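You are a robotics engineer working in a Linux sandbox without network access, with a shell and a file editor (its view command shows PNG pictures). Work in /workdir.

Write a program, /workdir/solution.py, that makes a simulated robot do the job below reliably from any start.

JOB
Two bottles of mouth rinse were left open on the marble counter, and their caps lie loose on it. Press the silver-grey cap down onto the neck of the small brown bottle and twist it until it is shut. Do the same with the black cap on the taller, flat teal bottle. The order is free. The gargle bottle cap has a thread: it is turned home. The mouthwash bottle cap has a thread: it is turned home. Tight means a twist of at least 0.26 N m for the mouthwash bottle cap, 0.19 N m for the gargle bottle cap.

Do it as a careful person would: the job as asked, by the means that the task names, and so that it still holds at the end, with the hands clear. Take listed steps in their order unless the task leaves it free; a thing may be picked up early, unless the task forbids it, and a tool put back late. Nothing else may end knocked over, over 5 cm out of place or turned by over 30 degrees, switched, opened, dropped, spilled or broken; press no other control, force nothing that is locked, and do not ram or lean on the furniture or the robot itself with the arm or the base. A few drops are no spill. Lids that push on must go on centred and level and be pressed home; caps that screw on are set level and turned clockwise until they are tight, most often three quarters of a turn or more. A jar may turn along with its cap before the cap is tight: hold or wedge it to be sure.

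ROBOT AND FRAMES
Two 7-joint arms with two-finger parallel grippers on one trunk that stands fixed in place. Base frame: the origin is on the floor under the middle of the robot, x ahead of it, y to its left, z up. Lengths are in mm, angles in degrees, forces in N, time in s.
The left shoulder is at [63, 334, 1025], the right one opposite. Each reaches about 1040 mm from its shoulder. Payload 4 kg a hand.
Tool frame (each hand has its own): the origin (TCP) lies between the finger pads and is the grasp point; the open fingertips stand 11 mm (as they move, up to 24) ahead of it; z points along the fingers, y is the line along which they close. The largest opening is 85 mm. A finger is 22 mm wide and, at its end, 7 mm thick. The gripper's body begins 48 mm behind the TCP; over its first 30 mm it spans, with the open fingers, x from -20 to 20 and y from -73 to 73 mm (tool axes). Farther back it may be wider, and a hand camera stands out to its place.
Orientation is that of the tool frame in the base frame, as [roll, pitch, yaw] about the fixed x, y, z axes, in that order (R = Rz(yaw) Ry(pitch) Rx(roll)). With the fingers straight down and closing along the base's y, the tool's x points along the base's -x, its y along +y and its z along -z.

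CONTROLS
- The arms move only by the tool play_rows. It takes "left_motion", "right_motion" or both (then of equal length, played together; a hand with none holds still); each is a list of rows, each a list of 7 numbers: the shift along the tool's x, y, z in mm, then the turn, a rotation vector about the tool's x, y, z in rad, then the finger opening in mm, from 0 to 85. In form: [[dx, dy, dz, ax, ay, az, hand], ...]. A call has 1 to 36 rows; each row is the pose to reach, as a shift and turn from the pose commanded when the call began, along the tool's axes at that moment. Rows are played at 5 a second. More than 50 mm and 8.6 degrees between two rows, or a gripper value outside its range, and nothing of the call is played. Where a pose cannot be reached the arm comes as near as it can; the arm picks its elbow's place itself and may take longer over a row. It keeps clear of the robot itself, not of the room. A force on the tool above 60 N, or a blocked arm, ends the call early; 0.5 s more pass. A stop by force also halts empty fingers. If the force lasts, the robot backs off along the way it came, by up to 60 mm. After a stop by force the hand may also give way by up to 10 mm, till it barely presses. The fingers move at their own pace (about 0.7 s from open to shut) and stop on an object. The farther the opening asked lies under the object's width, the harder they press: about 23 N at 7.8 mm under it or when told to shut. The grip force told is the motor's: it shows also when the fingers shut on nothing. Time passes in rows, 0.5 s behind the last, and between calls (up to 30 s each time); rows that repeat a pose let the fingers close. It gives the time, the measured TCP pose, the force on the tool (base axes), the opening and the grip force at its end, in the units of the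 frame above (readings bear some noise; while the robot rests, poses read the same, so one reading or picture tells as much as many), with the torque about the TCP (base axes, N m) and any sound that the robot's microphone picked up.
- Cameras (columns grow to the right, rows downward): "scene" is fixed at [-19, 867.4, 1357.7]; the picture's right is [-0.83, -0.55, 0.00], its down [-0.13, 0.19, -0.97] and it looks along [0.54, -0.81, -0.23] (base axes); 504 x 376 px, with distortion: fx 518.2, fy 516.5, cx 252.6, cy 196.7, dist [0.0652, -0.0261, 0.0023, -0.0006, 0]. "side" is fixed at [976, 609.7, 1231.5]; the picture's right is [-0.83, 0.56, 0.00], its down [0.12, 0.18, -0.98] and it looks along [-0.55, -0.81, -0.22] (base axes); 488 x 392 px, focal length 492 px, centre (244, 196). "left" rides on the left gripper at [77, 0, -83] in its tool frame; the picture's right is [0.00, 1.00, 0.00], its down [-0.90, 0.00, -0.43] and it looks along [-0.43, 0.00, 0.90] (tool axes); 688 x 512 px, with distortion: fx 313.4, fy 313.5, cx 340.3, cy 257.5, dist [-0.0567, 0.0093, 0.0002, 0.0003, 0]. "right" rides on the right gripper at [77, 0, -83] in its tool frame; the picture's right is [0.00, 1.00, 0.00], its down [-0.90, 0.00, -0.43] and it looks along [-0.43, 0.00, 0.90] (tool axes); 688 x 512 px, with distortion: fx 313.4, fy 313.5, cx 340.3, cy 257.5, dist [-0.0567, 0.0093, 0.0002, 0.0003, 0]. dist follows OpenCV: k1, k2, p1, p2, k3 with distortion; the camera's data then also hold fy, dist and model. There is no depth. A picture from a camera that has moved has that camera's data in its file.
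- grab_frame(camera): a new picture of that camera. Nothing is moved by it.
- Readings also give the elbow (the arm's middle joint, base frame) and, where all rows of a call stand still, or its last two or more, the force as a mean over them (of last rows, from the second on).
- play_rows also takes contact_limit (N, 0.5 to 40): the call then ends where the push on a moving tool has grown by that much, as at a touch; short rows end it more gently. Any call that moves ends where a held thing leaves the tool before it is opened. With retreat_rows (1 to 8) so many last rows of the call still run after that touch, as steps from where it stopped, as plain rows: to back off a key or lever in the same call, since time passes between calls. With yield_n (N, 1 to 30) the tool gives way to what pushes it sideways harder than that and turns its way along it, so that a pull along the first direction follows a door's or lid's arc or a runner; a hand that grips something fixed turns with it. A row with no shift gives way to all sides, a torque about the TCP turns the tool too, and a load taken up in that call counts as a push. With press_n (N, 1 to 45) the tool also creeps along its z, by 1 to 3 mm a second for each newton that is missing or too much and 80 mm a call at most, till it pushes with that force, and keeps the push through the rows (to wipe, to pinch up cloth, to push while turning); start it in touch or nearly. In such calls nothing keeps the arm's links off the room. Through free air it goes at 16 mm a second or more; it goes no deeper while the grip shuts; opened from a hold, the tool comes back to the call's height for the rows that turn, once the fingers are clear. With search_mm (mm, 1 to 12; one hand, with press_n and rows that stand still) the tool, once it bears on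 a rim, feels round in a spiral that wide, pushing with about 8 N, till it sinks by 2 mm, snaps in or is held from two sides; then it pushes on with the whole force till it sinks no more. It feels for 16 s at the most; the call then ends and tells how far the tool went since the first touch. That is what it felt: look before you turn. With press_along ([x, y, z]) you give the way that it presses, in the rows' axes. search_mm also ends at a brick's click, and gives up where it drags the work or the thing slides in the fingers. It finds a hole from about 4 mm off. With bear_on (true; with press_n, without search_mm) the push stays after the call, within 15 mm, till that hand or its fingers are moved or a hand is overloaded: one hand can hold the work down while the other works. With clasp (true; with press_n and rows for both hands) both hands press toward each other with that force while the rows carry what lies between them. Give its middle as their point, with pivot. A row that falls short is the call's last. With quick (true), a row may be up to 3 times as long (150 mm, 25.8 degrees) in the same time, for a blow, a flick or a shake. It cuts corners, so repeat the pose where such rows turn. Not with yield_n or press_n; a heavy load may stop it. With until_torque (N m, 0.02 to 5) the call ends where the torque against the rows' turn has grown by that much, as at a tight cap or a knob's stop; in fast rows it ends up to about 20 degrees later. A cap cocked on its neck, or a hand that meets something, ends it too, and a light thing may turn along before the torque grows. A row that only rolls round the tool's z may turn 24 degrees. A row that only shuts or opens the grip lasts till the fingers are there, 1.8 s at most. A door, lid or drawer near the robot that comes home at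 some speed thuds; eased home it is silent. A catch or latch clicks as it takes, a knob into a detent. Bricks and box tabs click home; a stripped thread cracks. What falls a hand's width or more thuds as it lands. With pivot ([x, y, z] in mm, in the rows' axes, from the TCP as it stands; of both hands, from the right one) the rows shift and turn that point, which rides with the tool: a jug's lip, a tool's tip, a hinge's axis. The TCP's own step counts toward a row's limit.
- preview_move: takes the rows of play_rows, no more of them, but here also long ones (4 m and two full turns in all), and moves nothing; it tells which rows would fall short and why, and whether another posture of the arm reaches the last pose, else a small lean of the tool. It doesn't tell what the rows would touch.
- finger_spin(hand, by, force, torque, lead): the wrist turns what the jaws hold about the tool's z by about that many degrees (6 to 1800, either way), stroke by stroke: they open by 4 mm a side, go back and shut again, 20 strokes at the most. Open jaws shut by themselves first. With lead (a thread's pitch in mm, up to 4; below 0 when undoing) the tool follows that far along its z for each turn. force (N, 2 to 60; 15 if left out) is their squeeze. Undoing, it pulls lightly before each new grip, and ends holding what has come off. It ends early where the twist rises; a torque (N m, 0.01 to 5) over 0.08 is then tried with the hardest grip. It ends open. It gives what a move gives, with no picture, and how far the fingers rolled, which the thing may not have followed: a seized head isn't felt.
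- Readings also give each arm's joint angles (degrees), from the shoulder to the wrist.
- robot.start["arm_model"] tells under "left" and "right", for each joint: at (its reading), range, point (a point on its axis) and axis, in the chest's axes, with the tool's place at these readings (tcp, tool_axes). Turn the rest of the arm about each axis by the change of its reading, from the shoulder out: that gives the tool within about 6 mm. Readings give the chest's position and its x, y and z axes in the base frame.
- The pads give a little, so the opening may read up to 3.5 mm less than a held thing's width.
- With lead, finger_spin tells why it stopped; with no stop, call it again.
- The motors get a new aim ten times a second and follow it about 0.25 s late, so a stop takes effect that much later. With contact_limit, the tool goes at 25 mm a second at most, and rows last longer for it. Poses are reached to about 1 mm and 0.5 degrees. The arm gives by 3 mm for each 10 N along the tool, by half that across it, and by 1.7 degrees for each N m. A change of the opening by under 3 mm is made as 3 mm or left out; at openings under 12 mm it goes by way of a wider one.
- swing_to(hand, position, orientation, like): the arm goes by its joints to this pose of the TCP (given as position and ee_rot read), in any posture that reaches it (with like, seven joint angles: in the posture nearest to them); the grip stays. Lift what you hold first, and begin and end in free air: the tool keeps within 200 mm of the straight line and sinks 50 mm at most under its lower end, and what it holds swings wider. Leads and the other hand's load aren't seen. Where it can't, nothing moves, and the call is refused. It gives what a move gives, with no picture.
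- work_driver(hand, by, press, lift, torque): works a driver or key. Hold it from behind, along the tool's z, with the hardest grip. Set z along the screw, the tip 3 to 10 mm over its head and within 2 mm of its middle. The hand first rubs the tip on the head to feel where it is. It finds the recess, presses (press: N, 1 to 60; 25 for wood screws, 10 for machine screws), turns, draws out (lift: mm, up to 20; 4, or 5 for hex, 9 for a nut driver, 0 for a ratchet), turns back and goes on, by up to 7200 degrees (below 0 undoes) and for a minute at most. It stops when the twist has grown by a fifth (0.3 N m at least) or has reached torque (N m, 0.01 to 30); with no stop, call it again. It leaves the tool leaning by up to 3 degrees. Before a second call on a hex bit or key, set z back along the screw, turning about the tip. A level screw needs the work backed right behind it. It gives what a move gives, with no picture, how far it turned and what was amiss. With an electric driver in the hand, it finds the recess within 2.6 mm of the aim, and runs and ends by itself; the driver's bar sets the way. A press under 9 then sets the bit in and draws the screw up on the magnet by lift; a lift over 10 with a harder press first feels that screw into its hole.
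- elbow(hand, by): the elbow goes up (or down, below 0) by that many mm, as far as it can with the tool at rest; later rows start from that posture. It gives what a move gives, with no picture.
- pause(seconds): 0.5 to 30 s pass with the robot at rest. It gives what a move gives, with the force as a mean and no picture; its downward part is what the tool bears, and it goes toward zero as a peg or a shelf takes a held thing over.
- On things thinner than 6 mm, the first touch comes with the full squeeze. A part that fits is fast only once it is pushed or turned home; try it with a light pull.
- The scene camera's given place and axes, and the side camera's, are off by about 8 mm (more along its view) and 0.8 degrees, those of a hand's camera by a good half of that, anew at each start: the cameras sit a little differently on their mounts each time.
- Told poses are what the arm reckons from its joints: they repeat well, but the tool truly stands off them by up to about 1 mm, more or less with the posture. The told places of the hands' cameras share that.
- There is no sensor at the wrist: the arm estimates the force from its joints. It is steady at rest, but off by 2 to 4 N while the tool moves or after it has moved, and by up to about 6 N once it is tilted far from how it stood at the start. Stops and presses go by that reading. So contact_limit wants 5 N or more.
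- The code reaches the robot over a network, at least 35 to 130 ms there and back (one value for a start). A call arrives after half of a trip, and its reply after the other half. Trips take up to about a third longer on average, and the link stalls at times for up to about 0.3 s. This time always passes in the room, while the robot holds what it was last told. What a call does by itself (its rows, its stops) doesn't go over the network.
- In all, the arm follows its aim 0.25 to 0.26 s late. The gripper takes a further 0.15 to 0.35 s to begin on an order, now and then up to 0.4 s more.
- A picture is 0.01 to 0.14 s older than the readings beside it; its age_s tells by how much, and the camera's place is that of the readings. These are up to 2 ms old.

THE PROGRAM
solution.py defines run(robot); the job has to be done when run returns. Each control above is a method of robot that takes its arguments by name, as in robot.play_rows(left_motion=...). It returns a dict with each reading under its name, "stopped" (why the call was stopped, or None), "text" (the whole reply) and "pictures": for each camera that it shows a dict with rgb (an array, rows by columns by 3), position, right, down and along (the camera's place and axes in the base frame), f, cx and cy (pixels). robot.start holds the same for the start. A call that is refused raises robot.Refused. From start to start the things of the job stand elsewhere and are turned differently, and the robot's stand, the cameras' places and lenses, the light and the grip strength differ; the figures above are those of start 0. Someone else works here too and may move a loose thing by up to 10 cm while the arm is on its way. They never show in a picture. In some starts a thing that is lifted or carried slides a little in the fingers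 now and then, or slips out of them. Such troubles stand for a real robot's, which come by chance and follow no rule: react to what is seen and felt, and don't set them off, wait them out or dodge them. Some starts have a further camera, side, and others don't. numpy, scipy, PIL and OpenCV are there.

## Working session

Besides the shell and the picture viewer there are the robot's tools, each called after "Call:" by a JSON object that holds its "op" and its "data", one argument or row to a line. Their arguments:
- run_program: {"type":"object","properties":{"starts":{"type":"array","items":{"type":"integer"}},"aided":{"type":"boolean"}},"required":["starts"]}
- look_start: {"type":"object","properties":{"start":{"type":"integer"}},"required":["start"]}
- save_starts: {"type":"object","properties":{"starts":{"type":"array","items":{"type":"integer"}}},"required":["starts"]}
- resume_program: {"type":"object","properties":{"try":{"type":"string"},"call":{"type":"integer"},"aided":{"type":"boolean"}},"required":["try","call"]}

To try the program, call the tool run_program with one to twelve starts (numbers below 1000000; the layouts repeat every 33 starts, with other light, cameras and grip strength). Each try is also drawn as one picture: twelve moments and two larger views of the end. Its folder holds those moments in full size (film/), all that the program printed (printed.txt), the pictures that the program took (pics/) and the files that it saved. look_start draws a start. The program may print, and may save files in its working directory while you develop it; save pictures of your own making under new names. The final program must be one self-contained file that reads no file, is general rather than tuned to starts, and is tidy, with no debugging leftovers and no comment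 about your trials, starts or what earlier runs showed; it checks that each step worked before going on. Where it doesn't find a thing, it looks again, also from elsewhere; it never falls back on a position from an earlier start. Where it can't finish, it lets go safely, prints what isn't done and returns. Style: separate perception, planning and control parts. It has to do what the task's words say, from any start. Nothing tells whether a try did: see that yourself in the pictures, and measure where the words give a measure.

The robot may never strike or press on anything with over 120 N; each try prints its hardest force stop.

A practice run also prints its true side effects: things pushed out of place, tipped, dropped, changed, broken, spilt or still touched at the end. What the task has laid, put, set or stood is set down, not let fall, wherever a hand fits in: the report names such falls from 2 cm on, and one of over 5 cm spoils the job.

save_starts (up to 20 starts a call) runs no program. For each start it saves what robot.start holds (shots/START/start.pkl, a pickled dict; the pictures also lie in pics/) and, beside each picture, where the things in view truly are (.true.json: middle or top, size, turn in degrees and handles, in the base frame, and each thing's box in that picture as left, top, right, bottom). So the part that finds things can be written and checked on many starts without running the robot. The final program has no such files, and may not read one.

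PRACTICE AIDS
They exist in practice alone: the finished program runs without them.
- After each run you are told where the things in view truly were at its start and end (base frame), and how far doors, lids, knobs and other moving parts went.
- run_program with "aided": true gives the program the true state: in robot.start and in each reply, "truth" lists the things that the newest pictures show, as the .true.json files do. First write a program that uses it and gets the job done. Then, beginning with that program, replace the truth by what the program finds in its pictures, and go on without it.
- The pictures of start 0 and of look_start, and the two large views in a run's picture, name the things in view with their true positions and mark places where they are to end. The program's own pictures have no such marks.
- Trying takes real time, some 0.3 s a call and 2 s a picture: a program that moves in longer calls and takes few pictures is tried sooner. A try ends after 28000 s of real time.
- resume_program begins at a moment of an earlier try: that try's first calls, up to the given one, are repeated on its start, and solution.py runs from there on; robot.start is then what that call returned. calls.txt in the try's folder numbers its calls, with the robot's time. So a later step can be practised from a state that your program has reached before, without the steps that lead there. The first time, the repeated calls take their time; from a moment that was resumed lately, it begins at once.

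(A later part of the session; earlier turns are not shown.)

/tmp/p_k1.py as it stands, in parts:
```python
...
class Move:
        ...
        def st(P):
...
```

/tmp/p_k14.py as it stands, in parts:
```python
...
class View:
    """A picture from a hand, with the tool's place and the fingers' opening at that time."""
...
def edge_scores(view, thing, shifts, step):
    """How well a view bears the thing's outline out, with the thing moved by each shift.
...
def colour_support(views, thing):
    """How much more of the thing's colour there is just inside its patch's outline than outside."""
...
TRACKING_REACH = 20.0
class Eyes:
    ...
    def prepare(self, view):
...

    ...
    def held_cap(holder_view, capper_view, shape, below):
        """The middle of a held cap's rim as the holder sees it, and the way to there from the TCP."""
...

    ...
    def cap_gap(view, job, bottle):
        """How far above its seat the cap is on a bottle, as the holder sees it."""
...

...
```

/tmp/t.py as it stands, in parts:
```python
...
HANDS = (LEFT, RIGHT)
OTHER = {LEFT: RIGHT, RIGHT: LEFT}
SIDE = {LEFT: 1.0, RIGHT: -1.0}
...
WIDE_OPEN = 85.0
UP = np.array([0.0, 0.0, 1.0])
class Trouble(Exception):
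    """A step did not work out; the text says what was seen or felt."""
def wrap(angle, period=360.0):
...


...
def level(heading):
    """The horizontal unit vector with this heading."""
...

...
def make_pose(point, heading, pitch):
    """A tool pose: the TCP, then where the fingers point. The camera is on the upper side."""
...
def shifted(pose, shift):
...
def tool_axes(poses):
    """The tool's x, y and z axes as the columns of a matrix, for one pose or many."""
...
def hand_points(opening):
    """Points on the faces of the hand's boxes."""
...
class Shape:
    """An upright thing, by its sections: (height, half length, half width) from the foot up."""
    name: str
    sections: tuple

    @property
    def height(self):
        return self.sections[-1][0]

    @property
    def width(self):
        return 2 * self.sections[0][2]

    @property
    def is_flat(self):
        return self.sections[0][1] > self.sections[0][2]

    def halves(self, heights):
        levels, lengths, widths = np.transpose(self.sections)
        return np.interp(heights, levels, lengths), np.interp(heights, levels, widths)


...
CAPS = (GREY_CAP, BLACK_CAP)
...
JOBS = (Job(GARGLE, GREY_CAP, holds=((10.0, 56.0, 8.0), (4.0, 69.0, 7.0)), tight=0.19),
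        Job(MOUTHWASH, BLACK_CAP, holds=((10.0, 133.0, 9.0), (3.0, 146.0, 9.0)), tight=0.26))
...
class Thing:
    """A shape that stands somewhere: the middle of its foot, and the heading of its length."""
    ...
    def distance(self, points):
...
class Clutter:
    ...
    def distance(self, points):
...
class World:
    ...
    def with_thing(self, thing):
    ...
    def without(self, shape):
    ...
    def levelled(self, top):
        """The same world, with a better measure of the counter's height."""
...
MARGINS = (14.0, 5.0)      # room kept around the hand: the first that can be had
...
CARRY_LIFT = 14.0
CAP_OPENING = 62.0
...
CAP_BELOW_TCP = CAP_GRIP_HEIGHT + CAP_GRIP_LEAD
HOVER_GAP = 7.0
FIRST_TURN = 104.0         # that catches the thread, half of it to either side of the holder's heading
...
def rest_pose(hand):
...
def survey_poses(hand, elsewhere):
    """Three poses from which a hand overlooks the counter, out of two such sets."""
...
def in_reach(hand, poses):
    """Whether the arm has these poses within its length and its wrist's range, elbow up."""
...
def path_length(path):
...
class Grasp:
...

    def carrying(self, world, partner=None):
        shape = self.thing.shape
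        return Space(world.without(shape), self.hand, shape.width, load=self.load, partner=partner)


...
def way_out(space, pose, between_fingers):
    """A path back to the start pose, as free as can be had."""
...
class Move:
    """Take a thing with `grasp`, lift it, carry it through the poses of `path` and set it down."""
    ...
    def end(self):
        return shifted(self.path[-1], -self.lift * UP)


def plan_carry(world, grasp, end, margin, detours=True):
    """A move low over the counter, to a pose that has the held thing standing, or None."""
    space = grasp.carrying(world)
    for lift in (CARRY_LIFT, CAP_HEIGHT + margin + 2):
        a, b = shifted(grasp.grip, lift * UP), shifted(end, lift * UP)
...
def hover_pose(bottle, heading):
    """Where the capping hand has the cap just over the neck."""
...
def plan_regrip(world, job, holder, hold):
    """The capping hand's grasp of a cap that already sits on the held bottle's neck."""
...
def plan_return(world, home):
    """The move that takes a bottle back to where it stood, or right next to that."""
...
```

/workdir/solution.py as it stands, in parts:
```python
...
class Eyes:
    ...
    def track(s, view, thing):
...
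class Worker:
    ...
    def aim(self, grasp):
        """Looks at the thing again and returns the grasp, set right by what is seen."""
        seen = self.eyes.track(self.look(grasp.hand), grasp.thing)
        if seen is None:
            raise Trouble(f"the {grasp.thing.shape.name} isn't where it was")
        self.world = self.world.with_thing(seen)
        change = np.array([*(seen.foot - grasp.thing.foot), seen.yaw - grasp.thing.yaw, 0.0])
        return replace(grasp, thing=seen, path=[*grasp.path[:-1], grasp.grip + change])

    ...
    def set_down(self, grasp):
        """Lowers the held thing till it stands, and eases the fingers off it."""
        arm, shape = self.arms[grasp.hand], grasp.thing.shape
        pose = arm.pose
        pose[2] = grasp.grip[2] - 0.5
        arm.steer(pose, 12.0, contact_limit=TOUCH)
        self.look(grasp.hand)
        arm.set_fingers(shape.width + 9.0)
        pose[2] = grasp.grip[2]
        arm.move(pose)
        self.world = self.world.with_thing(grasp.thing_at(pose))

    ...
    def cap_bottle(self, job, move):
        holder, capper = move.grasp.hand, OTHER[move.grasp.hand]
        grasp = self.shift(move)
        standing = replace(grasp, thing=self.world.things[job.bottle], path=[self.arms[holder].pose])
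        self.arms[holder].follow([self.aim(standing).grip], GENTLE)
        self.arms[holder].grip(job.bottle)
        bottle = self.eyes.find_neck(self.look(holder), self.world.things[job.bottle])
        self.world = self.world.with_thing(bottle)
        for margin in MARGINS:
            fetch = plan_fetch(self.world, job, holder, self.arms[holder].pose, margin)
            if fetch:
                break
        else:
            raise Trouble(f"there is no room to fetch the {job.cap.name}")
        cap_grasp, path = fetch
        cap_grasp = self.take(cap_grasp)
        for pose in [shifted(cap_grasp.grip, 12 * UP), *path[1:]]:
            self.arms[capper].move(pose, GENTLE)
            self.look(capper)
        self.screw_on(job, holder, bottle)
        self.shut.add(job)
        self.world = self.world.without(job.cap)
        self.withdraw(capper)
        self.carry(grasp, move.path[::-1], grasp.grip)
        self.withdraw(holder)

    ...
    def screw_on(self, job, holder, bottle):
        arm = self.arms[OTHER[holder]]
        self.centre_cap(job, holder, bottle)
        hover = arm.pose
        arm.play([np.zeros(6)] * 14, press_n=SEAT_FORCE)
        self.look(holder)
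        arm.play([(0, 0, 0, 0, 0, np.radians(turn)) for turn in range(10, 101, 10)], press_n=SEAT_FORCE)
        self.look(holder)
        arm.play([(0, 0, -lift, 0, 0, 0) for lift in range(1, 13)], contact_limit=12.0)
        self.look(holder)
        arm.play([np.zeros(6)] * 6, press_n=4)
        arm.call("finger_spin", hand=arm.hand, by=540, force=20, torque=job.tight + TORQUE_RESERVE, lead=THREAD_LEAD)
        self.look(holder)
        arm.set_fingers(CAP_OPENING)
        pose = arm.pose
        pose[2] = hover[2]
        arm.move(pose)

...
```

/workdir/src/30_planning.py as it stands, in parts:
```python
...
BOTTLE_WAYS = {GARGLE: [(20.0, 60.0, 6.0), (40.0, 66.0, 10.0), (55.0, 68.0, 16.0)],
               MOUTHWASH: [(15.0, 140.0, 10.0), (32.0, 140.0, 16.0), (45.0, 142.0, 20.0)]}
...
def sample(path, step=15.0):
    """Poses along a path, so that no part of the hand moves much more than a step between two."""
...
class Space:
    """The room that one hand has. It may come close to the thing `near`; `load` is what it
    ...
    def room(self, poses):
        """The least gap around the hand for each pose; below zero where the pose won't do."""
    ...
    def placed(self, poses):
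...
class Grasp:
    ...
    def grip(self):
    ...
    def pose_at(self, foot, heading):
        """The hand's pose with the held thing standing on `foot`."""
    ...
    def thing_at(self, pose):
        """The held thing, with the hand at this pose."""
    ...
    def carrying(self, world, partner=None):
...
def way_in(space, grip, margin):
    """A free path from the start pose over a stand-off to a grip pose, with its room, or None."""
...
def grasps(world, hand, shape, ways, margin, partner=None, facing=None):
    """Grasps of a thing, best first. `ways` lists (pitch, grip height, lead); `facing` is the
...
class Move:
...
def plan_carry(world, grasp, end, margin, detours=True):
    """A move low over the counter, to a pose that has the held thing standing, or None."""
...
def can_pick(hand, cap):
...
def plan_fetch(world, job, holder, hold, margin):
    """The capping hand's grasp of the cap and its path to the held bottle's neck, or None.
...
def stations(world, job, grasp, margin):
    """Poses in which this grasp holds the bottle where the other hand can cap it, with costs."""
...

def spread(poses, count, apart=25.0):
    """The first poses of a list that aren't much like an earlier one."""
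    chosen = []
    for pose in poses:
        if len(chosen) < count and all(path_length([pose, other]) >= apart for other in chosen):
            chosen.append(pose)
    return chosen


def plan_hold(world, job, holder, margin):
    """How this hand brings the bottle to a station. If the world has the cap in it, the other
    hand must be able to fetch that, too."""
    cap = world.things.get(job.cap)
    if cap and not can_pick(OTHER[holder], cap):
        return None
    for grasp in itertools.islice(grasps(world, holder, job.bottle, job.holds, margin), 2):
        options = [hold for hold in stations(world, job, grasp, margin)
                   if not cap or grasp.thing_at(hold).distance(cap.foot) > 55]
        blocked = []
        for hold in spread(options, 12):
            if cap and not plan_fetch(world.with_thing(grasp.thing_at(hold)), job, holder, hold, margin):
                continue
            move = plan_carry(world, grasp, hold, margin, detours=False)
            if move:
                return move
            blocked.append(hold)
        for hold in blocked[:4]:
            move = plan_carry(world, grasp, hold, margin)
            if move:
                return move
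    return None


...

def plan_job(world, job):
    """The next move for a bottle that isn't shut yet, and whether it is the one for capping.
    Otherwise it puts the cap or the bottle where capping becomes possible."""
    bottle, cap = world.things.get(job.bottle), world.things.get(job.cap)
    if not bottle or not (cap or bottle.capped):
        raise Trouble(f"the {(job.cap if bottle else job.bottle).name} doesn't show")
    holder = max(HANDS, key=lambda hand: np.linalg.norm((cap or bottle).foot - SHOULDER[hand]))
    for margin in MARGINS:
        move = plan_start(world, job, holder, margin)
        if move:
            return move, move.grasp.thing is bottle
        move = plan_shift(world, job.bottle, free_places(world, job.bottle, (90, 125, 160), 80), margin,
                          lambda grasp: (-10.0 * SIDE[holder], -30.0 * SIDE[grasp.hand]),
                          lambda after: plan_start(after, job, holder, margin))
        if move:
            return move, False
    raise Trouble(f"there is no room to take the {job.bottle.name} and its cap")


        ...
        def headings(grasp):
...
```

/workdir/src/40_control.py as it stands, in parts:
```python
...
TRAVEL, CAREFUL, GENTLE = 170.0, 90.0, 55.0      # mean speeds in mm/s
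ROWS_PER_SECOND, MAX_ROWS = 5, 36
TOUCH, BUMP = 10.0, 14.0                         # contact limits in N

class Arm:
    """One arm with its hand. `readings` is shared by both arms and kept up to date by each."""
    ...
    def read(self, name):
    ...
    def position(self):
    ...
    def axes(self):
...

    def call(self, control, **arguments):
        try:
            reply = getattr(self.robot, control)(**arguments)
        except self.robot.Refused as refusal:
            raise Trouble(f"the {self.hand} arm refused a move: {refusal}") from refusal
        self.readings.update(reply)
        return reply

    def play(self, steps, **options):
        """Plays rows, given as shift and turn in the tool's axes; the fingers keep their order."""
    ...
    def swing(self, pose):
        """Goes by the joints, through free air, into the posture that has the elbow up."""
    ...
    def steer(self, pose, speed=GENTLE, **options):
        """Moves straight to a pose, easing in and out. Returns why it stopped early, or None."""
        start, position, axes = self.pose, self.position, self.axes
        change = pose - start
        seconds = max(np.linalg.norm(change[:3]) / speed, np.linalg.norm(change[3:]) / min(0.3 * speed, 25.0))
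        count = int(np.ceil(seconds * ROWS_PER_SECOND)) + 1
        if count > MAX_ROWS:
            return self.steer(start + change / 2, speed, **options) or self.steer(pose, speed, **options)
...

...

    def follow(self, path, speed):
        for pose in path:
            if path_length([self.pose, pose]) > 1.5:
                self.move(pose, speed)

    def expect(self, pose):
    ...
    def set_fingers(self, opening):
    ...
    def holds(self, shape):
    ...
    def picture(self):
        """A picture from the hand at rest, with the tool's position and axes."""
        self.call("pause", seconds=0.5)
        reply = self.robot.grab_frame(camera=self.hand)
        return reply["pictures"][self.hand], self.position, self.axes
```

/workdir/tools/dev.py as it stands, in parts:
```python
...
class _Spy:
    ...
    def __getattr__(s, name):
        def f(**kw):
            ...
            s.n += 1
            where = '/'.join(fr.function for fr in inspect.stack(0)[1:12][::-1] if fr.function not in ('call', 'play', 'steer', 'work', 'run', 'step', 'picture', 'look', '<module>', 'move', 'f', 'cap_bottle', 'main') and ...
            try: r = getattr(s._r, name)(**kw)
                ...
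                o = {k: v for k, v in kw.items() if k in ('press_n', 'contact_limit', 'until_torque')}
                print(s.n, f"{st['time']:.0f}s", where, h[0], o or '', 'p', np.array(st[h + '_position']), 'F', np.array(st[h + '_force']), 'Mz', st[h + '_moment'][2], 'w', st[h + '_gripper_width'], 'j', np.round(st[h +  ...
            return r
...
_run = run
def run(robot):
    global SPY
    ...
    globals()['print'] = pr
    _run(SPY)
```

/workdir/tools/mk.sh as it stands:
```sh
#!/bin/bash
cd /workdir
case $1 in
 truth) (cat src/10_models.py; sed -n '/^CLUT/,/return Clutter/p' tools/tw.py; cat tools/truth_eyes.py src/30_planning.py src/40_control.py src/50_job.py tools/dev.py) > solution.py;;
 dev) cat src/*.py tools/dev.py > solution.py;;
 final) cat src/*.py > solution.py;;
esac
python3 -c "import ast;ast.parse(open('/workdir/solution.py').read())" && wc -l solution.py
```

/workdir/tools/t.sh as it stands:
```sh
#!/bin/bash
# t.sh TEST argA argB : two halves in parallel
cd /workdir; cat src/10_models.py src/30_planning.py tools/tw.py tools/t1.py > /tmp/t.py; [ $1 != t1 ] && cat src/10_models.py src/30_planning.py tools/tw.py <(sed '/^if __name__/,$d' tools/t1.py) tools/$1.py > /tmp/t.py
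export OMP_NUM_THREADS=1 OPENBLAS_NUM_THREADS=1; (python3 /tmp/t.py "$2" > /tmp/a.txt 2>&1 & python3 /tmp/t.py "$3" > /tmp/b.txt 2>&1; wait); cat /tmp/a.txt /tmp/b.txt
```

```bash
cd /workdir && python3 - <<'E'
p='src/30_planning.py'; s=open(p).read()
a=s.index("def plan_hold("); b=s.index("def plan_job(")
s=s[:a]+'''def plan_holds(world, job, holder, margin):
    """Moves by which this hand brings the bottle to a station, best first. If the world has the
    cap in it, the other hand must be able to fetch that, too."""
    cap = world.things.get(job.cap)
    if cap and not can_pick(OTHER[holder], cap):
        return
    for grasp in itertools.islice(grasps(world, holder, job.bottle, job.holds, margin), 2):
        options = [hold for hold in stations(world, job, grasp, margin)
                   if not cap or grasp.thing_at(hold).distance(cap.foot) > 55]
        blocked = []
        for hold in spread(options, 16, apart=25.0):
            if not cap or plan_fetch(world.with_thing(grasp.thing_at(hold)), job, holder, hold, margin):
                move = plan_carry(world, grasp, hold, margin, detours=False)
                if move:
                    yield move
                else:
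                    blocked.append(hold)
        yield from filter(None, (plan_carry(world, grasp, hold, margin) for hold in blocked[:4]))


def plan_shift(world, shape, places, margin, headings, accept=None):
    """How one hand takes a thing to one of these places (the earlier the better) and leaves it
    there. `headings` gives a grasp's possible headings at the end; `accept` judges the result."""
    for way in (CAP_WAYS if shape in CAPS else BOTTLE_WAYS[shape]) if places else ():
        options = [grasp for hand in HANDS
                   for grasp in itertools.islice(grasps(world, hand, shape, [way], margin), 3)]
        for grasp in sorted(options, key=lambda grasp: grasp.cost):
            ends = np.array([grasp.pose_at(place, heading) for place in places for heading in headings(grasp)])
            ends = ends[Space(world.without(shape), grasp.hand, grasp.opening, load=grasp.load).room(ends) >= margin]
            for end in spread(ends, 4, apart=45.0 if accept else 8.0):
                after = world.with_thing(grasp.thing_at(end))
                can_leave = way_in(Space(after, grasp.hand, grasp.opening, near=shape), end, margin)
                move = can_leave and plan_carry(world, grasp, end, margin)
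                if move and (accept is None or accept(after)):
                    return move
    return None


def free_places(world, shape, insets, apart):
    """Places near the counter's edge and away from the other things, the nearest first."""
    places = [np.array([world.edge + inset, y, world.top])
              for inset in insets for y in np.arange(-330.0, 331.0, 30.0)]
    places = [place for place in places if world.clutter.distance(place + 15 * UP) > 50 and all(
        other.distance(place) > apart for other in world.without(shape).things.values())]
    return sorted(places, key=lambda place: np.linalg.norm(place - world.things[shape].foot))


def plan_cap_shift(world, job, holder, margin):
    """How the cap gets to where it is out of the bottle's way, and can be fetched during the hold."""
    caps = [Thing(job.cap, place) for place in free_places(world, job.cap, (42, 62, 90, 120), 65)
            if can_pick(OTHER[holder], Thing(job.cap, place + (8, 0, 0)))]
    for hold in itertools.islice(plan_holds(world.without(job.cap), job, holder, margin), 16):
        swept = hold.grasp.carrying(world).placed(sample([*hold.grasp.path[2:], *hold.path], 30.0))
        held = hold.grasp.thing_at(hold.end)
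        places = (cap.foot for cap in caps
                  if held.distance(cap.foot) > 70 and cap.distance(swept).min() > margin + 6
                  and plan_fetch(world.with_thing(held).with_thing(cap), job, holder, hold.end, margin + 3))
        move = plan_shift(world, job.cap, list(itertools.islice(places, 3)), margin,
                          lambda grasp: (grasp.grip[3], -30.0 * SIDE[grasp.hand]))
        if move:
            return move
    return None


def plan_start(world, job, holder, margin):
    """With the bottle where it is: the move to a station or, failing that, the cap's move that
    clears the way to one. None if there is neither."""
    for hand in (holder, OTHER[holder]):
        for move in plan_holds(world, job, hand, margin):
            return move
    return plan_cap_shift(world, job, holder, margin) if job.cap in world.things else None


'''+s[b:]
s=s.replace("def spread(poses, count, apart=25.0):","def spread(poses, count, apart):")
open(p,'w').write(s)
E
tools/t.sh t1 '[0,5,13]' '[14,17,19]'
```

```text
0 620 1s garg r h=-1 p=10 tw=0 c=-25 ->[38. 81.],-10 n=2 up=14
0 620 20s mout r h=62 p=32 tw=-21 c=0 ->[148. -67.],30 n=2 up=14 | moutC r h=14 p=72 tw=0 c=-35 ->[ 38. -61.],14 n=3 up=14 | mout l h=30 p=10 tw=0 c=-26 ->[  37. -240.],0 n=2 up=14 | RET mout r h=30 p=32 tw=0 c=-34 ->[159. -57.],83 n=2 up=14
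5 620 1s garg r h=42 p=10 tw=0 c=-30 ->[41. 74.],50 n=2 up=14
5 620 12s moutC r h=-6 p=90 tw=0 c=-32 ->[42.  0.],-6 n=3 up=14 | mout l h=-29 p=10 tw=0 c=-35 ->[  37. -220.],0 n=2 up=14
13 620 1s garg r h=41 p=10 tw=0 c=-30 ->[41. 74.],50 n=2 up=14
13 620 9s moutC r h=14 p=72 tw=0 c=-35 ->[ 38. -61.],14 n=2 up=14 | mout l h=26 p=10 tw=-21 c=-14 ->[  37. -240.],0 n=2 up=14
14 620 1s garg r h=28 p=10 tw=0 c=-35 ->[40. 75.],40 n=2 up=14
14 620 9s mout r h=67 p=45 tw=0 c=-27 ->[146. -88.],-10 n=2 up=14 | moutC r h=4 p=72 tw=0 c=-31 ->[38. -0.],4 n=3 up=14 | mout l h=-10 p=10 tw=0 c=-32 ->[  37. -220.],0 n=2 up=14 | RET mout r h=-10 p=45 tw=0 c=-31 ->[ 160. -131.],67 n=2 up=14
17 620.0 1s garg r h=28 p=4 tw=0 c=-28 ->[30. 37.],30 n=2 up=14
17 620.0 6s moutC r h=0 p=72 tw=0 c=-26 ->[38. -0.],0 n=3 up=36 | mout l h=-38 p=10 tw=0 c=-34 ->[  49. -260.],0 n=2 up=14
19 620 1s garg r h=32 p=4 tw=0 c=-26 ->[41. 76.],40 n=2 up=14
19 620 2s moutC r h=14 p=90 tw=0 c=-35 ->[42.  0.],30 n=3 up=14 | mout l h=6 p=10 tw=0 c=-30 ->[  37. -220.],0 n=2 up=14
```

```bash
cd /workdir && python3 - <<'E'
p='src/30_planning.py'; s=open(p).read()
s=s.replace('''    def carrying(self, world, partner=None):''','''    def aimed_at(self, seen):
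        """The same grasp, of the thing as it is seen now."""
        grip = self.pose_at(seen.foot, self.grip[3] + seen.yaw - self.thing.yaw)
        return replace(self, thing=seen, path=[*self.path[:-1], shifted(grip, (seen.foot - self.thing.foot) * UP)])

    def carrying(self, world, partner=None):''')
s=s.replace('''        return shifted(self.path[-1], -self.lift * UP)
''','''        return shifted(self.path[-1], -self.lift * UP)

    def poses_from(self, grip):
        """The path for a grip that isn't quite the planned one."""
        first = shifted(grip, self.lift * UP)
        return [first, *(shifted(pose, (first - pose)[2] * UP) for pose in self.path[1:])]
''')
open(p,'w').write(s)

p='src/40_control.py'; s=open(p).read()
s=s.replace('''    def call(self, control''','''    @property
    def twist(self):
        """The torque on the tool about the upright."""
        return float(self.read("moment")[2])

    def call(self, control''')
s=s.replace('''    def follow(self, path, speed):
        for pose in path:
            if path_length([self.pose, pose]) > 1.5:
                self.move(pose, speed)
''','''    def follow(self, path, speed, **options):
        for pose in path:
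            if path_length([self.pose, pose]) > 1.5:
                self.move(pose, speed, **options)

    def roll(self, angle, step, pivot=np.zeros(3), **options):
        """Turns about the tool's z through a point of the tool frame, clockwise for a hand that
        points down. Returns why it stopped early, or None."""
        count = round(abs(angle) / step)
        turns = Rotation.from_euler("z", np.linspace(0, angle, count + 1)[1:, None], degrees=True)
        return self.play(np.hstack([pivot - turns.apply(pivot), turns.as_rotvec()]), **options)["stopped"]

    def press(self, force, seconds):
        self.play([np.zeros(6)] * round(seconds * ROWS_PER_SECOND), press_n=force)

    def is_held_down(self):
        """Pulls lightly on what the fingers hold, and tells whether that keeps the hand from rising."""
        height = self.position[2]
        self.play([(0, 0, -lift, 0, 0, 0) for lift in range(1, 15)], contact_limit=PULL)
        return self.position[2] - height < 7.5
''')
s=s.replace("TOUCH, BUMP = 10.0, 14.0                         # contact limits in N","TOUCH, PULL, BUMP = 10.0, 12.0, 14.0             # contact limits in N")
s=s.replace('''        """A picture from the hand at rest, with the tool's position and axes."""''','''        """A picture from the hand at rest, with the tool's position and axes and the opening."""''')
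s=s.replace("self.position, self.axes\n\n\n","self.position, self.axes, self.width\n").replace('''        return reply["pictures"][self.hand], self.position, self.axes
''','''        return reply["pictures"][self.hand], self.position, self.axes, self.width
''')
open(p,'w').write(s)
E
tail -8 src/40_control.py
cat > src/50_job.py <<'E'


# ======================================================================================
# The job
# ======================================================================================

SEAT_FORCE = 8.0
THREAD_LEAD = 3.0
SPIN_RESERVE, TEST_RESERVE = 0.2, 0.12      # over the twist asked: the arms' torques are estimates
LOOK_EVERY = 55.0          # on the way down to a thing, which someone may move meanwhile
PATIENCE = 6               # setbacks after which a cap is given up
ROUNDS = 24


class Handler:
    """Looks at things, takes, carries and leaves them, and keeps the picture of the world."""

    def __init__(self, robot):
        readings = dict(robot.start)
        self.arms = {hand: Arm(robot, hand, readings) for hand in HANDS}
        self.eyes = Eyes()
        self.world = None
        self.homes = {}        # bottle: where it stood when it was first taken
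        self.grasps = {}       # hand: its grasp, from the first move till it has withdrawn
        self.trails = {}       # hand: the way back to where its load can be set down

    def look(self, hand):
        return self.eyes.prepare(View(hand, *self.arms[hand].picture()))

    def survey(self, elsewhere):
        views = []
        for hand, arm in self.arms.items():
            for pose in survey_poses(hand, elsewhere):
                arm.move(pose, TRAVEL)
                views.append(View(hand, *arm.picture()))
            arm.swing(rest_pose(hand))
        self.world = self.eyes.survey(views, self.world)

    def aim(self, grasp, close=False, slack=10.0):
        """Looks at the thing again and returns the grasp, set right by what is seen."""
        shape = grasp.thing.shape
        seen = self.eyes.track(self.look(grasp.hand), grasp.thing, close)
        if seen is None or np.linalg.norm(seen.foot - grasp.thing.foot) > slack:
            raise Trouble(f"the {shape.name} isn't where it was")
        if close and shape not in CAPS:
            self.world = self.world.levelled(seen.foot[2])
        self.world = self.world.with_thing(seen)
        self.grasps[grasp.hand] = grasp.aimed_at(seen)
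        return self.grasps[grasp.hand]

    def take(self, grasp):
        arm = self.arms[grasp.hand]
        start, above, stand_off, _ = grasp.path
        arm.swing(start)
        arm.set_fingers(grasp.opening)
        self.grasps[grasp.hand] = grasp
        arm.follow([above], TRAVEL)
        for pose in np.linspace(above, stand_off, int(path_length([above, stand_off]) / LOOK_EVERY) + 2)[1:]:
            if grasp.thing.shape not in CAPS:
                self.look(grasp.hand)
            arm.follow([pose], CAREFUL)
        for share in (0.5, 1.0):
            grasp = self.aim(grasp)
            arm.move(stand_off + share * (grasp.grip - stand_off), contact_limit=BUMP)
        return self.close_on(self.aim(grasp, close=True))

    def close_on(self, grasp):
        arm, shape = self.arms[grasp.hand], grasp.thing.shape
        arm.follow([grasp.grip], GENTLE)
        arm.grip(shape)
        self.trails[grasp.hand] = []
        if shape not in CAPS:
            self.homes.setdefault(shape, grasp.thing)
        return grasp

    def as_it_stands(self, grasp):
        """The grasp of a thing that has just been set down, from where the hand is."""
        pose = self.arms[grasp.hand].pose
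        return replace(grasp, thing=self.world.things[grasp.thing.shape], path=[pose], twist=0.0)

    def carry(self, grasp, poses):
        arm = self.arms[grasp.hand]
        for pose in poses:
            arm.move(pose, GENTLE)
            if not arm.holds(grasp.thing.shape):
                raise Trouble(f"the {grasp.thing.shape.name} left the fingers")
            self.trails[grasp.hand].append(pose)

    def set_down(self, grasp):
        """Lowers the held thing till it stands, and eases the fingers off it."""
        arm = self.arms[grasp.hand]
        pose = shifted(arm.pose, (grasp.grip[2] - arm.pose[2]) * UP)
        arm.steer(shifted(pose, -0.5 * UP), 12.0, contact_limit=TOUCH)
        arm.set_fingers(grasp.thing.shape.width + 9.0)
        del self.trails[grasp.hand]
        self.world = self.world.with_thing(grasp.thing_at(pose))
        arm.move(pose)

    def bring(self, grasp, move):
        self.carry(grasp, move.poses_from(grasp.grip))
        self.set_down(grasp)

    def withdraw(self, hand):
        """Puts back what the hand still carries, and takes it to its rest."""
        arm, grasp = self.arms[hand], self.grasps.get(hand)
        if grasp:
            shape = grasp.thing.shape
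            if hand in self.trails and arm.holds(shape):
                arm.follow(self.trails[hand][::-1], GENTLE)
                self.set_down(grasp)
            self.trails.pop(hand, None)
            arm.set_fingers(grasp.opening)
            other, thing = self.arms[OTHER[hand]], self.world.things.get(shape)
            space = Space(self.world, hand, grasp.opening, shape, partner=(other.pose, round(other.width)))
            path = way_out(space, arm.pose, thing is not None and thing.distance(arm.position) < 25.0)
            arm.follow(path[1:2], GENTLE)
            arm.follow(path[2:], TRAVEL)
            del self.grasps[hand]
        arm.swing(rest_pose(hand))
        arm.set_fingers(WIDE_OPEN)

    def shift(self, move):
        self.bring(self.take(move.grasp), move)
        self.withdraw(move.grasp.hand)

    def hold_at_station(self, move):
        """Brings a bottle to its station and grips it anew, since it may have slid on the way."""
        grasp = self.take(move.grasp)
        way_back = replace(move, path=move.poses_from(grasp.grip)[::-1])
        station = move.grasp.thing_at(move.end).foot
        for _ in range(3):
            self.bring(grasp, move)
            grasp = self.close_on(self.aim(self.as_it_stands(grasp), close=True, slack=TRACKING_REACH + 5.0))
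            self.aim(grasp, close=True)
            grasp = self.grasps[grasp.hand] = self.as_it_stands(grasp)
            if np.linalg.norm((station - grasp.thing.foot)[:2]) < 5.0:
                break
            move = Move(grasp, [grasp.grip, grasp.pose_at(station, grasp.grip[3])], CARRY_LIFT)
        return grasp, way_back


class Capping:
    """Puts a job's cap on its bottle, which one hand holds at a station with the grasp `hold`."""

    def __init__(self, handler, job, hold):
        self.handler, self.job, self.bottle, self.heading = handler, job, hold.thing, hold.grip[3]
        self.holder, self.capper = handler.arms[hold.hand], handler.arms[OTHER[hold.hand]]
        self.rim = np.array([0.0, 0.0, CAP_BELOW_TCP])      # its middle, in the capper's tool frame

    def fetch(self):
        handler, job = self.handler, self.job
        fetches = (plan_fetch(handler.world, job, self.holder.hand, self.holder.pose, margin) for margin in MARGINS)
        for grasp, path in filter(None, fetches):
            grasp = handler.take(grasp)
            handler.world = handler.world.without(job.cap)
            return handler.carry(grasp, [shifted(grasp.grip, CARRY_LIFT * UP), *path[1:]])
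        raise Trouble(f"there is no room to fetch the {job.cap.name}")

    def take_from_neck(self):
        """Grips a cap that is on the neck already, and tells whether its thread has caught."""
        self.handler.take(plan_regrip(self.handler.world, self.job, self.holder.hand, self.holder.pose))
        self.handler.world = self.handler.world.without(self.job.cap)
        return self.has_caught(self.handler.trails.pop(self.capper.hand), hover_pose(self.bottle, self.heading))

    def centre(self, aside):
        """Brings the cap's rim just over the neck, as the holder's camera sees both."""
        target = self.bottle.foot + (self.bottle.shape.height + HOVER_GAP) * UP + aside * level(self.heading)
        for _ in range(5):
            views = [self.handler.look(arm.hand) for arm in (self.holder, self.capper)]
            rim, offset = self.handler.eyes.held_cap(*views, self.job.cap, self.rim[2])
            self.rim = offset @ self.capper.axes
            if np.linalg.norm((target - rim) * (1, 1, 0.4)) < 1.3:
                return
            self.capper.move(shifted(self.capper.pose, target - rim), contact_limit=BUMP)
        raise Trouble(f"the {self.job.cap.name} doesn't come to rest over the neck")

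    def has_caught(self, trail, hover):
        """Tries the cap with a light pull. One that comes off is lifted and counts as carried again."""
        if self.capper.is_held_down():
            self.capper.press(4.0, seconds=1.2)
            return True
        self.capper.move(hover, contact_limit=PULL)
        self.handler.trails[self.capper.hand] = trail
        return False

    def start_thread(self):
        """Presses the cap on and turns it till the thread holds it, without letting go."""
        for aside in (0.0, 2.0, -2.0):
            self.centre(aside)
            hover = self.capper.pose
            self.capper.roll(-FIRST_TURN / 2, 8.0, self.rim)
            trail = self.handler.trails.pop(self.capper.hand)
            self.capper.press(SEAT_FORCE, seconds=2.8)
            self.capper.roll(FIRST_TURN, 8.0, self.rim, press_n=SEAT_FORCE)
            if self.has_caught(trail, hover):
                return
        raise Trouble(f"the thread of the {self.job.cap.name} doesn't catch")

    def borne_twist(self):
        """Turns the cap on, slowly, and returns the twist that comes through to the holder."""
        self.capper.grip(self.job.cap)
        before = self.holder.twist
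        self.capper.roll(16.0, 1.0, until_torque=self.job.tight + TEST_RESERVE)
        twist = before - self.holder.twist
        self.capper.set_fingers(CAP_OPENING)
        return twist

    def tighten(self):
        capper, job = self.capper, self.job
        centred = make_pose(capper.position + capper.axes @ self.rim + CAP_BELOW_TCP * UP, self.heading, 90.0)
        capper.set_fingers(CAP_OPENING)
        capper.move(centred)
        for _ in range(3):
            capper.call("finger_spin", hand=capper.hand, by=540, force=20,
                        torque=job.tight + SPIN_RESERVE, lead=THREAD_LEAD)
            twist = self.borne_twist()
            if twist > job.tight + 0.05:
                capper.move(shifted(capper.pose, 22.0 * UP))
                return twist
        raise Trouble(f"the {job.cap.name} doesn't get tight")

    def run(self):
        if not self.bottle.capped:
            self.fetch()
        if not (self.bottle.capped and self.take_from_neck()):
            self.start_thread()
        twist = self.tighten()
        self.handler.withdraw(self.capper.hand)
        gap = self.handler.eyes.cap_gap(self.handler.look(self.holder.hand), self.job, self.bottle)
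        print(f"the {self.job.cap.name} bears {twist:.2f} N m and is {gap:.1f} mm over its seat")


class Worker:
    """Goes round by round: looks over the counter, and does the next thing that is left to do."""

    def __init__(self, robot):
        self.handler = Handler(robot)
        self.shut = set()
        self.setbacks = dict.fromkeys(JOBS, 0)

    def is_shut(self, job):
        bottle = self.handler.world.things.get(job.bottle) if self.handler.world else None
        return job in self.shut and bottle is not None and bottle.capped

    def is_home(self, job):
        home = self.handler.homes.get(job.bottle)
        bottle = home and self.handler.world.things.get(job.bottle)
        return not home or (bottle is not None and np.linalg.norm(bottle.foot - home.foot) < 35.0
                            and abs(wrap(bottle.yaw - home.yaw)) < 26.0)

    def wants_cap(self, job):
        return not self.is_shut(job) and self.setbacks[job] < PATIENCE

    def wants_return(self, job):
        return not self.is_home(job) and self.setbacks[job] < PATIENCE + 2

    def advance(self, job):
        handler = self.handler
        if not self.wants_cap(job):
            return handler.shift(plan_return(handler.world, handler.homes[job.bottle]))
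        move, for_capping = plan_job(handler.world, job)
        if not for_capping:
            return handler.shift(move)
        hold, way_back = handler.hold_at_station(move)
        Capping(handler, job, hold).run()
        self.shut.add(job)
        handler.bring(hold, way_back)
        handler.withdraw(hold.hand)

    def let_go(self):
        """Withdraws both hands, the later one first; tells whether they have come clear."""
        for hand in [*list(self.handler.grasps)[::-1], *HANDS] * 2:
            try:
                self.handler.withdraw(hand)
            except Trouble as trouble:
                print(trouble)
        return not self.handler.grasps

    def work(self):
        for hand, arm in self.handler.arms.items():
            arm.swing(rest_pose(hand))
        for _ in range(ROUNDS):
            job = None
            try:
                self.handler.survey(elsewhere=sum(self.setbacks.values()) % 2 == 1)
                left = [job for job in JOBS if self.wants_cap(job) or self.wants_return(job)]
                if not left:
                    break
                job = min(left, key=lambda job: self.setbacks[job] // 2)
                self.advance(job)
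            except Trouble as trouble:
                print(f"{trouble}; letting go and looking again")
                for each in [job] if job else JOBS:
                    self.setbacks[each] += 1
                if not self.let_go():
                    break

    def report(self):
        for job in JOBS:
            if not self.is_shut(job):
                print(f"not done: the {job.cap.name} isn't tight on its bottle")
            if not self.is_home(job):
                print(f"not done: the {job.bottle.name} isn't back at its place")


def run(robot):
    worker = Worker(robot)
    worker.work()
    worker.report()
E
python3 - <<'E'
p='/workdir/tools/dev.py'; s=open(p).read()
s=s.replace("'Mz', st[h + '_moment'][2],","'Mz', st[h + '_moment'][2], st[OTHER[h] + '_moment'][2],")
s=s.replace("'cap_bottle', 'main')","'advance', 'main', 'follow')")
s=s.replace('''    _run(SPY)''','''    def wrapf(name):
        g = getattr(Eyes, name)
        def w(*a):
            r = g(*a)
            if name == 'track':
                th = a[1]; t = SPY.truth.get(th.shape.name)
                d = lambda x: (x.foot - [*t['centre'][:2], t['foot_top_z'][0]]) if t else ''
                print('    track', th.shape.name, 'None' if r is None else f"moved {r.foot - th.foot} {r.yaw - th.yaw:.1f} err {d(r)} e {edge_scores(a[0], r, np.zeros((1, 3)), 0.2)[0]:.2f} c {colour_support([a[0]], r):.2f}", file=SPY.log)
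            elif name == 'survey':
                print('    world', round(r.top, 1), r.edge, *[f"{t.shape.name[:1]}{'C' if t.shape in CAPS else '+' * t.capped}{t.foot[:2]}{t.yaw:.0f}" for t in r.things.values()], file=SPY.log)
            else: print('   ', name, r, file=SPY.log)
            return r
        setattr(Eyes, name, w if name == 'survey' else staticmethod(w))
    for n in ('track', 'held_cap', 'survey'): wrapf(n)
    _run(SPY)''')
open(p,'w').write(s)
E
tools/mk.sh dev; cat > /tmp/g.py <<'E'
for h in HANDS:
    for e in (0,1):
        P=survey_poses(h,e); print(in_reach(h,sample([rest_pose(h),*P])).all(), (hand_points(85)@np.swapaxes(tool_axes(P.astype(float)),1,2)+P[:,None,:3])[...,2].min(1))
E
cat src/10_models.py src/30_planning.py /tmp/g.py > /tmp/t.py; python3 /tmp/t.py; python3 -m pyflakes solution.py 2>&1 | head
```

```text
            raise Trouble(f"the fingers shut to {self.width:.0f} mm, which isn't the {shape.name}")

    def picture(self):
        """A picture from the hand at rest, with the tool's position and axes and the opening."""
        self.call("pause", seconds=0.5)
        reply = self.robot.grab_frame(camera=self.hand)
        return reply["pictures"][self.hand], self.position, self.axes, self.width

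1732 solution.py
True [1119.50284742 1135.38181346 1134.50284742]
True [1134.46497025 1155.12338929 1129.67998671]
True [1119.50284742 1135.38181346 1134.50284742]
True [1134.46497025 1155.12338929 1129.67998671]
python3.13: No module named pyflakes
```

Call:
{"op": "run_program", "data": {
  "starts": [0,8],
  "aided": true
}}

```text
start 0: the program ran to its end; ended at 2054 s after 1179 calls; force stops 0; side effects: none; picture: runs/013_start0/film.png
truly, at the start (base frame, mm): gargle bottle middle [781.0, 68.0, 904.0], turned 112.0 degrees; mouthwash bottle middle [781.0, -56.0, 945.0], turned -97.0 degrees
truly, at the end (base frame, mm): gargle bottle middle [781.0, 67.0, 904.0], turned 93.0 degrees; mouthwash bottle middle [779.0, -53.0, 945.0], turned -81.0 degrees; developer bottle pump middle [745.0, -415.0, 1044.0], slid to -0.0 (shut 0.0, open 12.0); developer bottle middle [750.0, -415.0, 934.0], turned -90.0 degrees; mouthwash bottle cap middle [779.0, -53.0, 1050.0], turned -109.0 degrees; face towel middle [762.0, 403.0, 853.0], its own corners [[663.0, 506.0, 853.0], [657.0, 309.0, 853.0], [856.0, 302.0, 853.0], [862.0, 500.0, 853.0]], 100% lying open; gargle bottle cap middle [781.0, 67.0, 968.0], turned -82.0 degrees; heated roller middle [800.0, 225.0, 881.0], turned 180.0 degrees
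truly, parts that move: developer bottle pump slides from 0 (shut) to 12 (open) mm: -0 at the start, -0 to -0 on the way, -0 at the end; roller case button slides from 0 (shut) to 2 (open) mm: -0 at the start, -0 to -0 on the way, -0 at the end; roller case lid turns from 0 (shut) to 100 (open) degrees: -0 at the start, -0 to -0 on the way, -0 at the end; wax warmer dial turns from 0 (shut) to 180 (open) degrees: 0 at the start, 0 to 0 on the way, 0 at the end; straightener arm turns from 0 (shut) to 9 (open) degrees: 9 at the start, 9 to 9 on the way, 9 at the end; facial steamer switch turns from -7 (shut) to 7 (open) degrees: -7 at the start, -7 to -7 on the way, -7 at the end; kettle lid turns from 0 (shut) to 82 (open) degrees: -0 at the start, -0 to -0 on the way, -0 at the end; straightener heat switch slides from 0 (shut) to 20 (open) mm: 0 at the start, 0 to 0 on the way, 0 at the end
the gargle bottle cap doesn't get tight; letting go and looking again
the gargle bottle cap doesn't get tight; letting go and looking again
the fingers shut to 47 mm, which isn't the mouthwash bottle; letting go and looking again
the mouthwash bottle cap doesn't get tight; letting go and looking again
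the gargle bottle cap doesn't get tight; letting go and looking again
the left hand was stopped: stopped in row 2 (left hand): the arm was blocked; the commanded pose is now the measured one; letting go and looking again
the mouthwash bottle cap bears 0.48 N m and is -1.2 mm over its seat
the left hand was stopped: stopped in row 2 (left hand): the arm was blocked; the commanded pose is now the measured one; letting go and looking again
the gargle bottle cap doesn't get tight; letting go and looking again
not done: the gargle bottle cap isn't tight on its bottle

start 8: the program ran to its end; ended at 956 s after 521 calls; force stops 0; side effects: none; picture: runs/013_start8/film.png
truly, at the start (base frame, mm): gargle bottle middle [745.0, 66.0, 904.0], turned 105.0 degrees; mouthwash bottle middle [744.0, -113.0, 945.0], turned -106.0 degrees; gargle bottle cap middle [660.0, 170.0, 860.0], turned 180.0 degrees; heated roller middle [750.0, 225.0, 881.0], turned 180.0 degrees
truly, at the end (base frame, mm): gargle bottle middle [746.0, 65.0, 904.0], turned 112.0 degrees; mouthwash bottle middle [724.0, -134.0, 945.0], turned -89.0 degrees; developer bottle pump middle [695.0, -415.0, 1044.0], slid to -0.0 (shut 0.0, open 12.0); mouthwash bottle cap middle [724.0, -134.0, 1050.0], turned -93.0 degrees; developer bottle middle [700.0, -415.0, 934.0], turned -90.0 degrees; face towel middle [712.0, 403.0, 853.0], its own corners [[613.0, 506.0, 853.0], [607.0, 309.0, 853.0], [806.0, 302.0, 853.0], [812.0, 500.0, 853.0]], 100% lying open; heated roller middle [750.0, 225.0, 881.0], turned 180.0 degrees; gargle bottle cap middle [746.0, 65.0, 968.0], turned -46.0 degrees; straightener arm middle [816.0, -265.0, 897.0], turned to 9.0 degrees (shut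 0.0, open 9.0); gargling cup middle [690.0, -575.0, 895.0], turned 180.0 degrees
truly, parts that move: developer bottle pump slides from 0 (shut) to 12 (open) mm: -0 at the start, -0 to -0 on the way, -0 at the end; straightener arm turns from 0 (shut) to 9 (open) degrees: 9 at the start, 9 to 9 on the way, 9 at the end; roller case button slides from 0 (shut) to 2 (open) mm: -0 at the start, -0 to -0 on the way, -0 at the end; roller case lid turns from 0 (shut) to 100 (open) degrees: -0 at the start, -0 to -0 on the way, -0 at the end; facial steamer switch turns from -7 (shut) to 7 (open) degrees: -7 at the start, -7 to -7 on the way, -7 at the end; wax warmer dial turns from 0 (shut) to 180 (open) degrees: 0 at the start, 0 to 0 on the way, 0 at the end; kettle lid turns from 0 (shut) to 82 (open) degrees: -0 at the start, -0 to -0 on the way, -0 at the end; kettle switch turns from 0 (shut) to 14 (open) degrees: 0 at the start, 0 to 0 on the way, 0 at the end
the gargle bottle cap doesn't get tight; letting go and looking again
the gargle bottle cap bears 0.42 N m and is 8.8 mm over its seat
the mouthwash bottle cap bears 0.46 N m and is 0.4 mm over its seat
```

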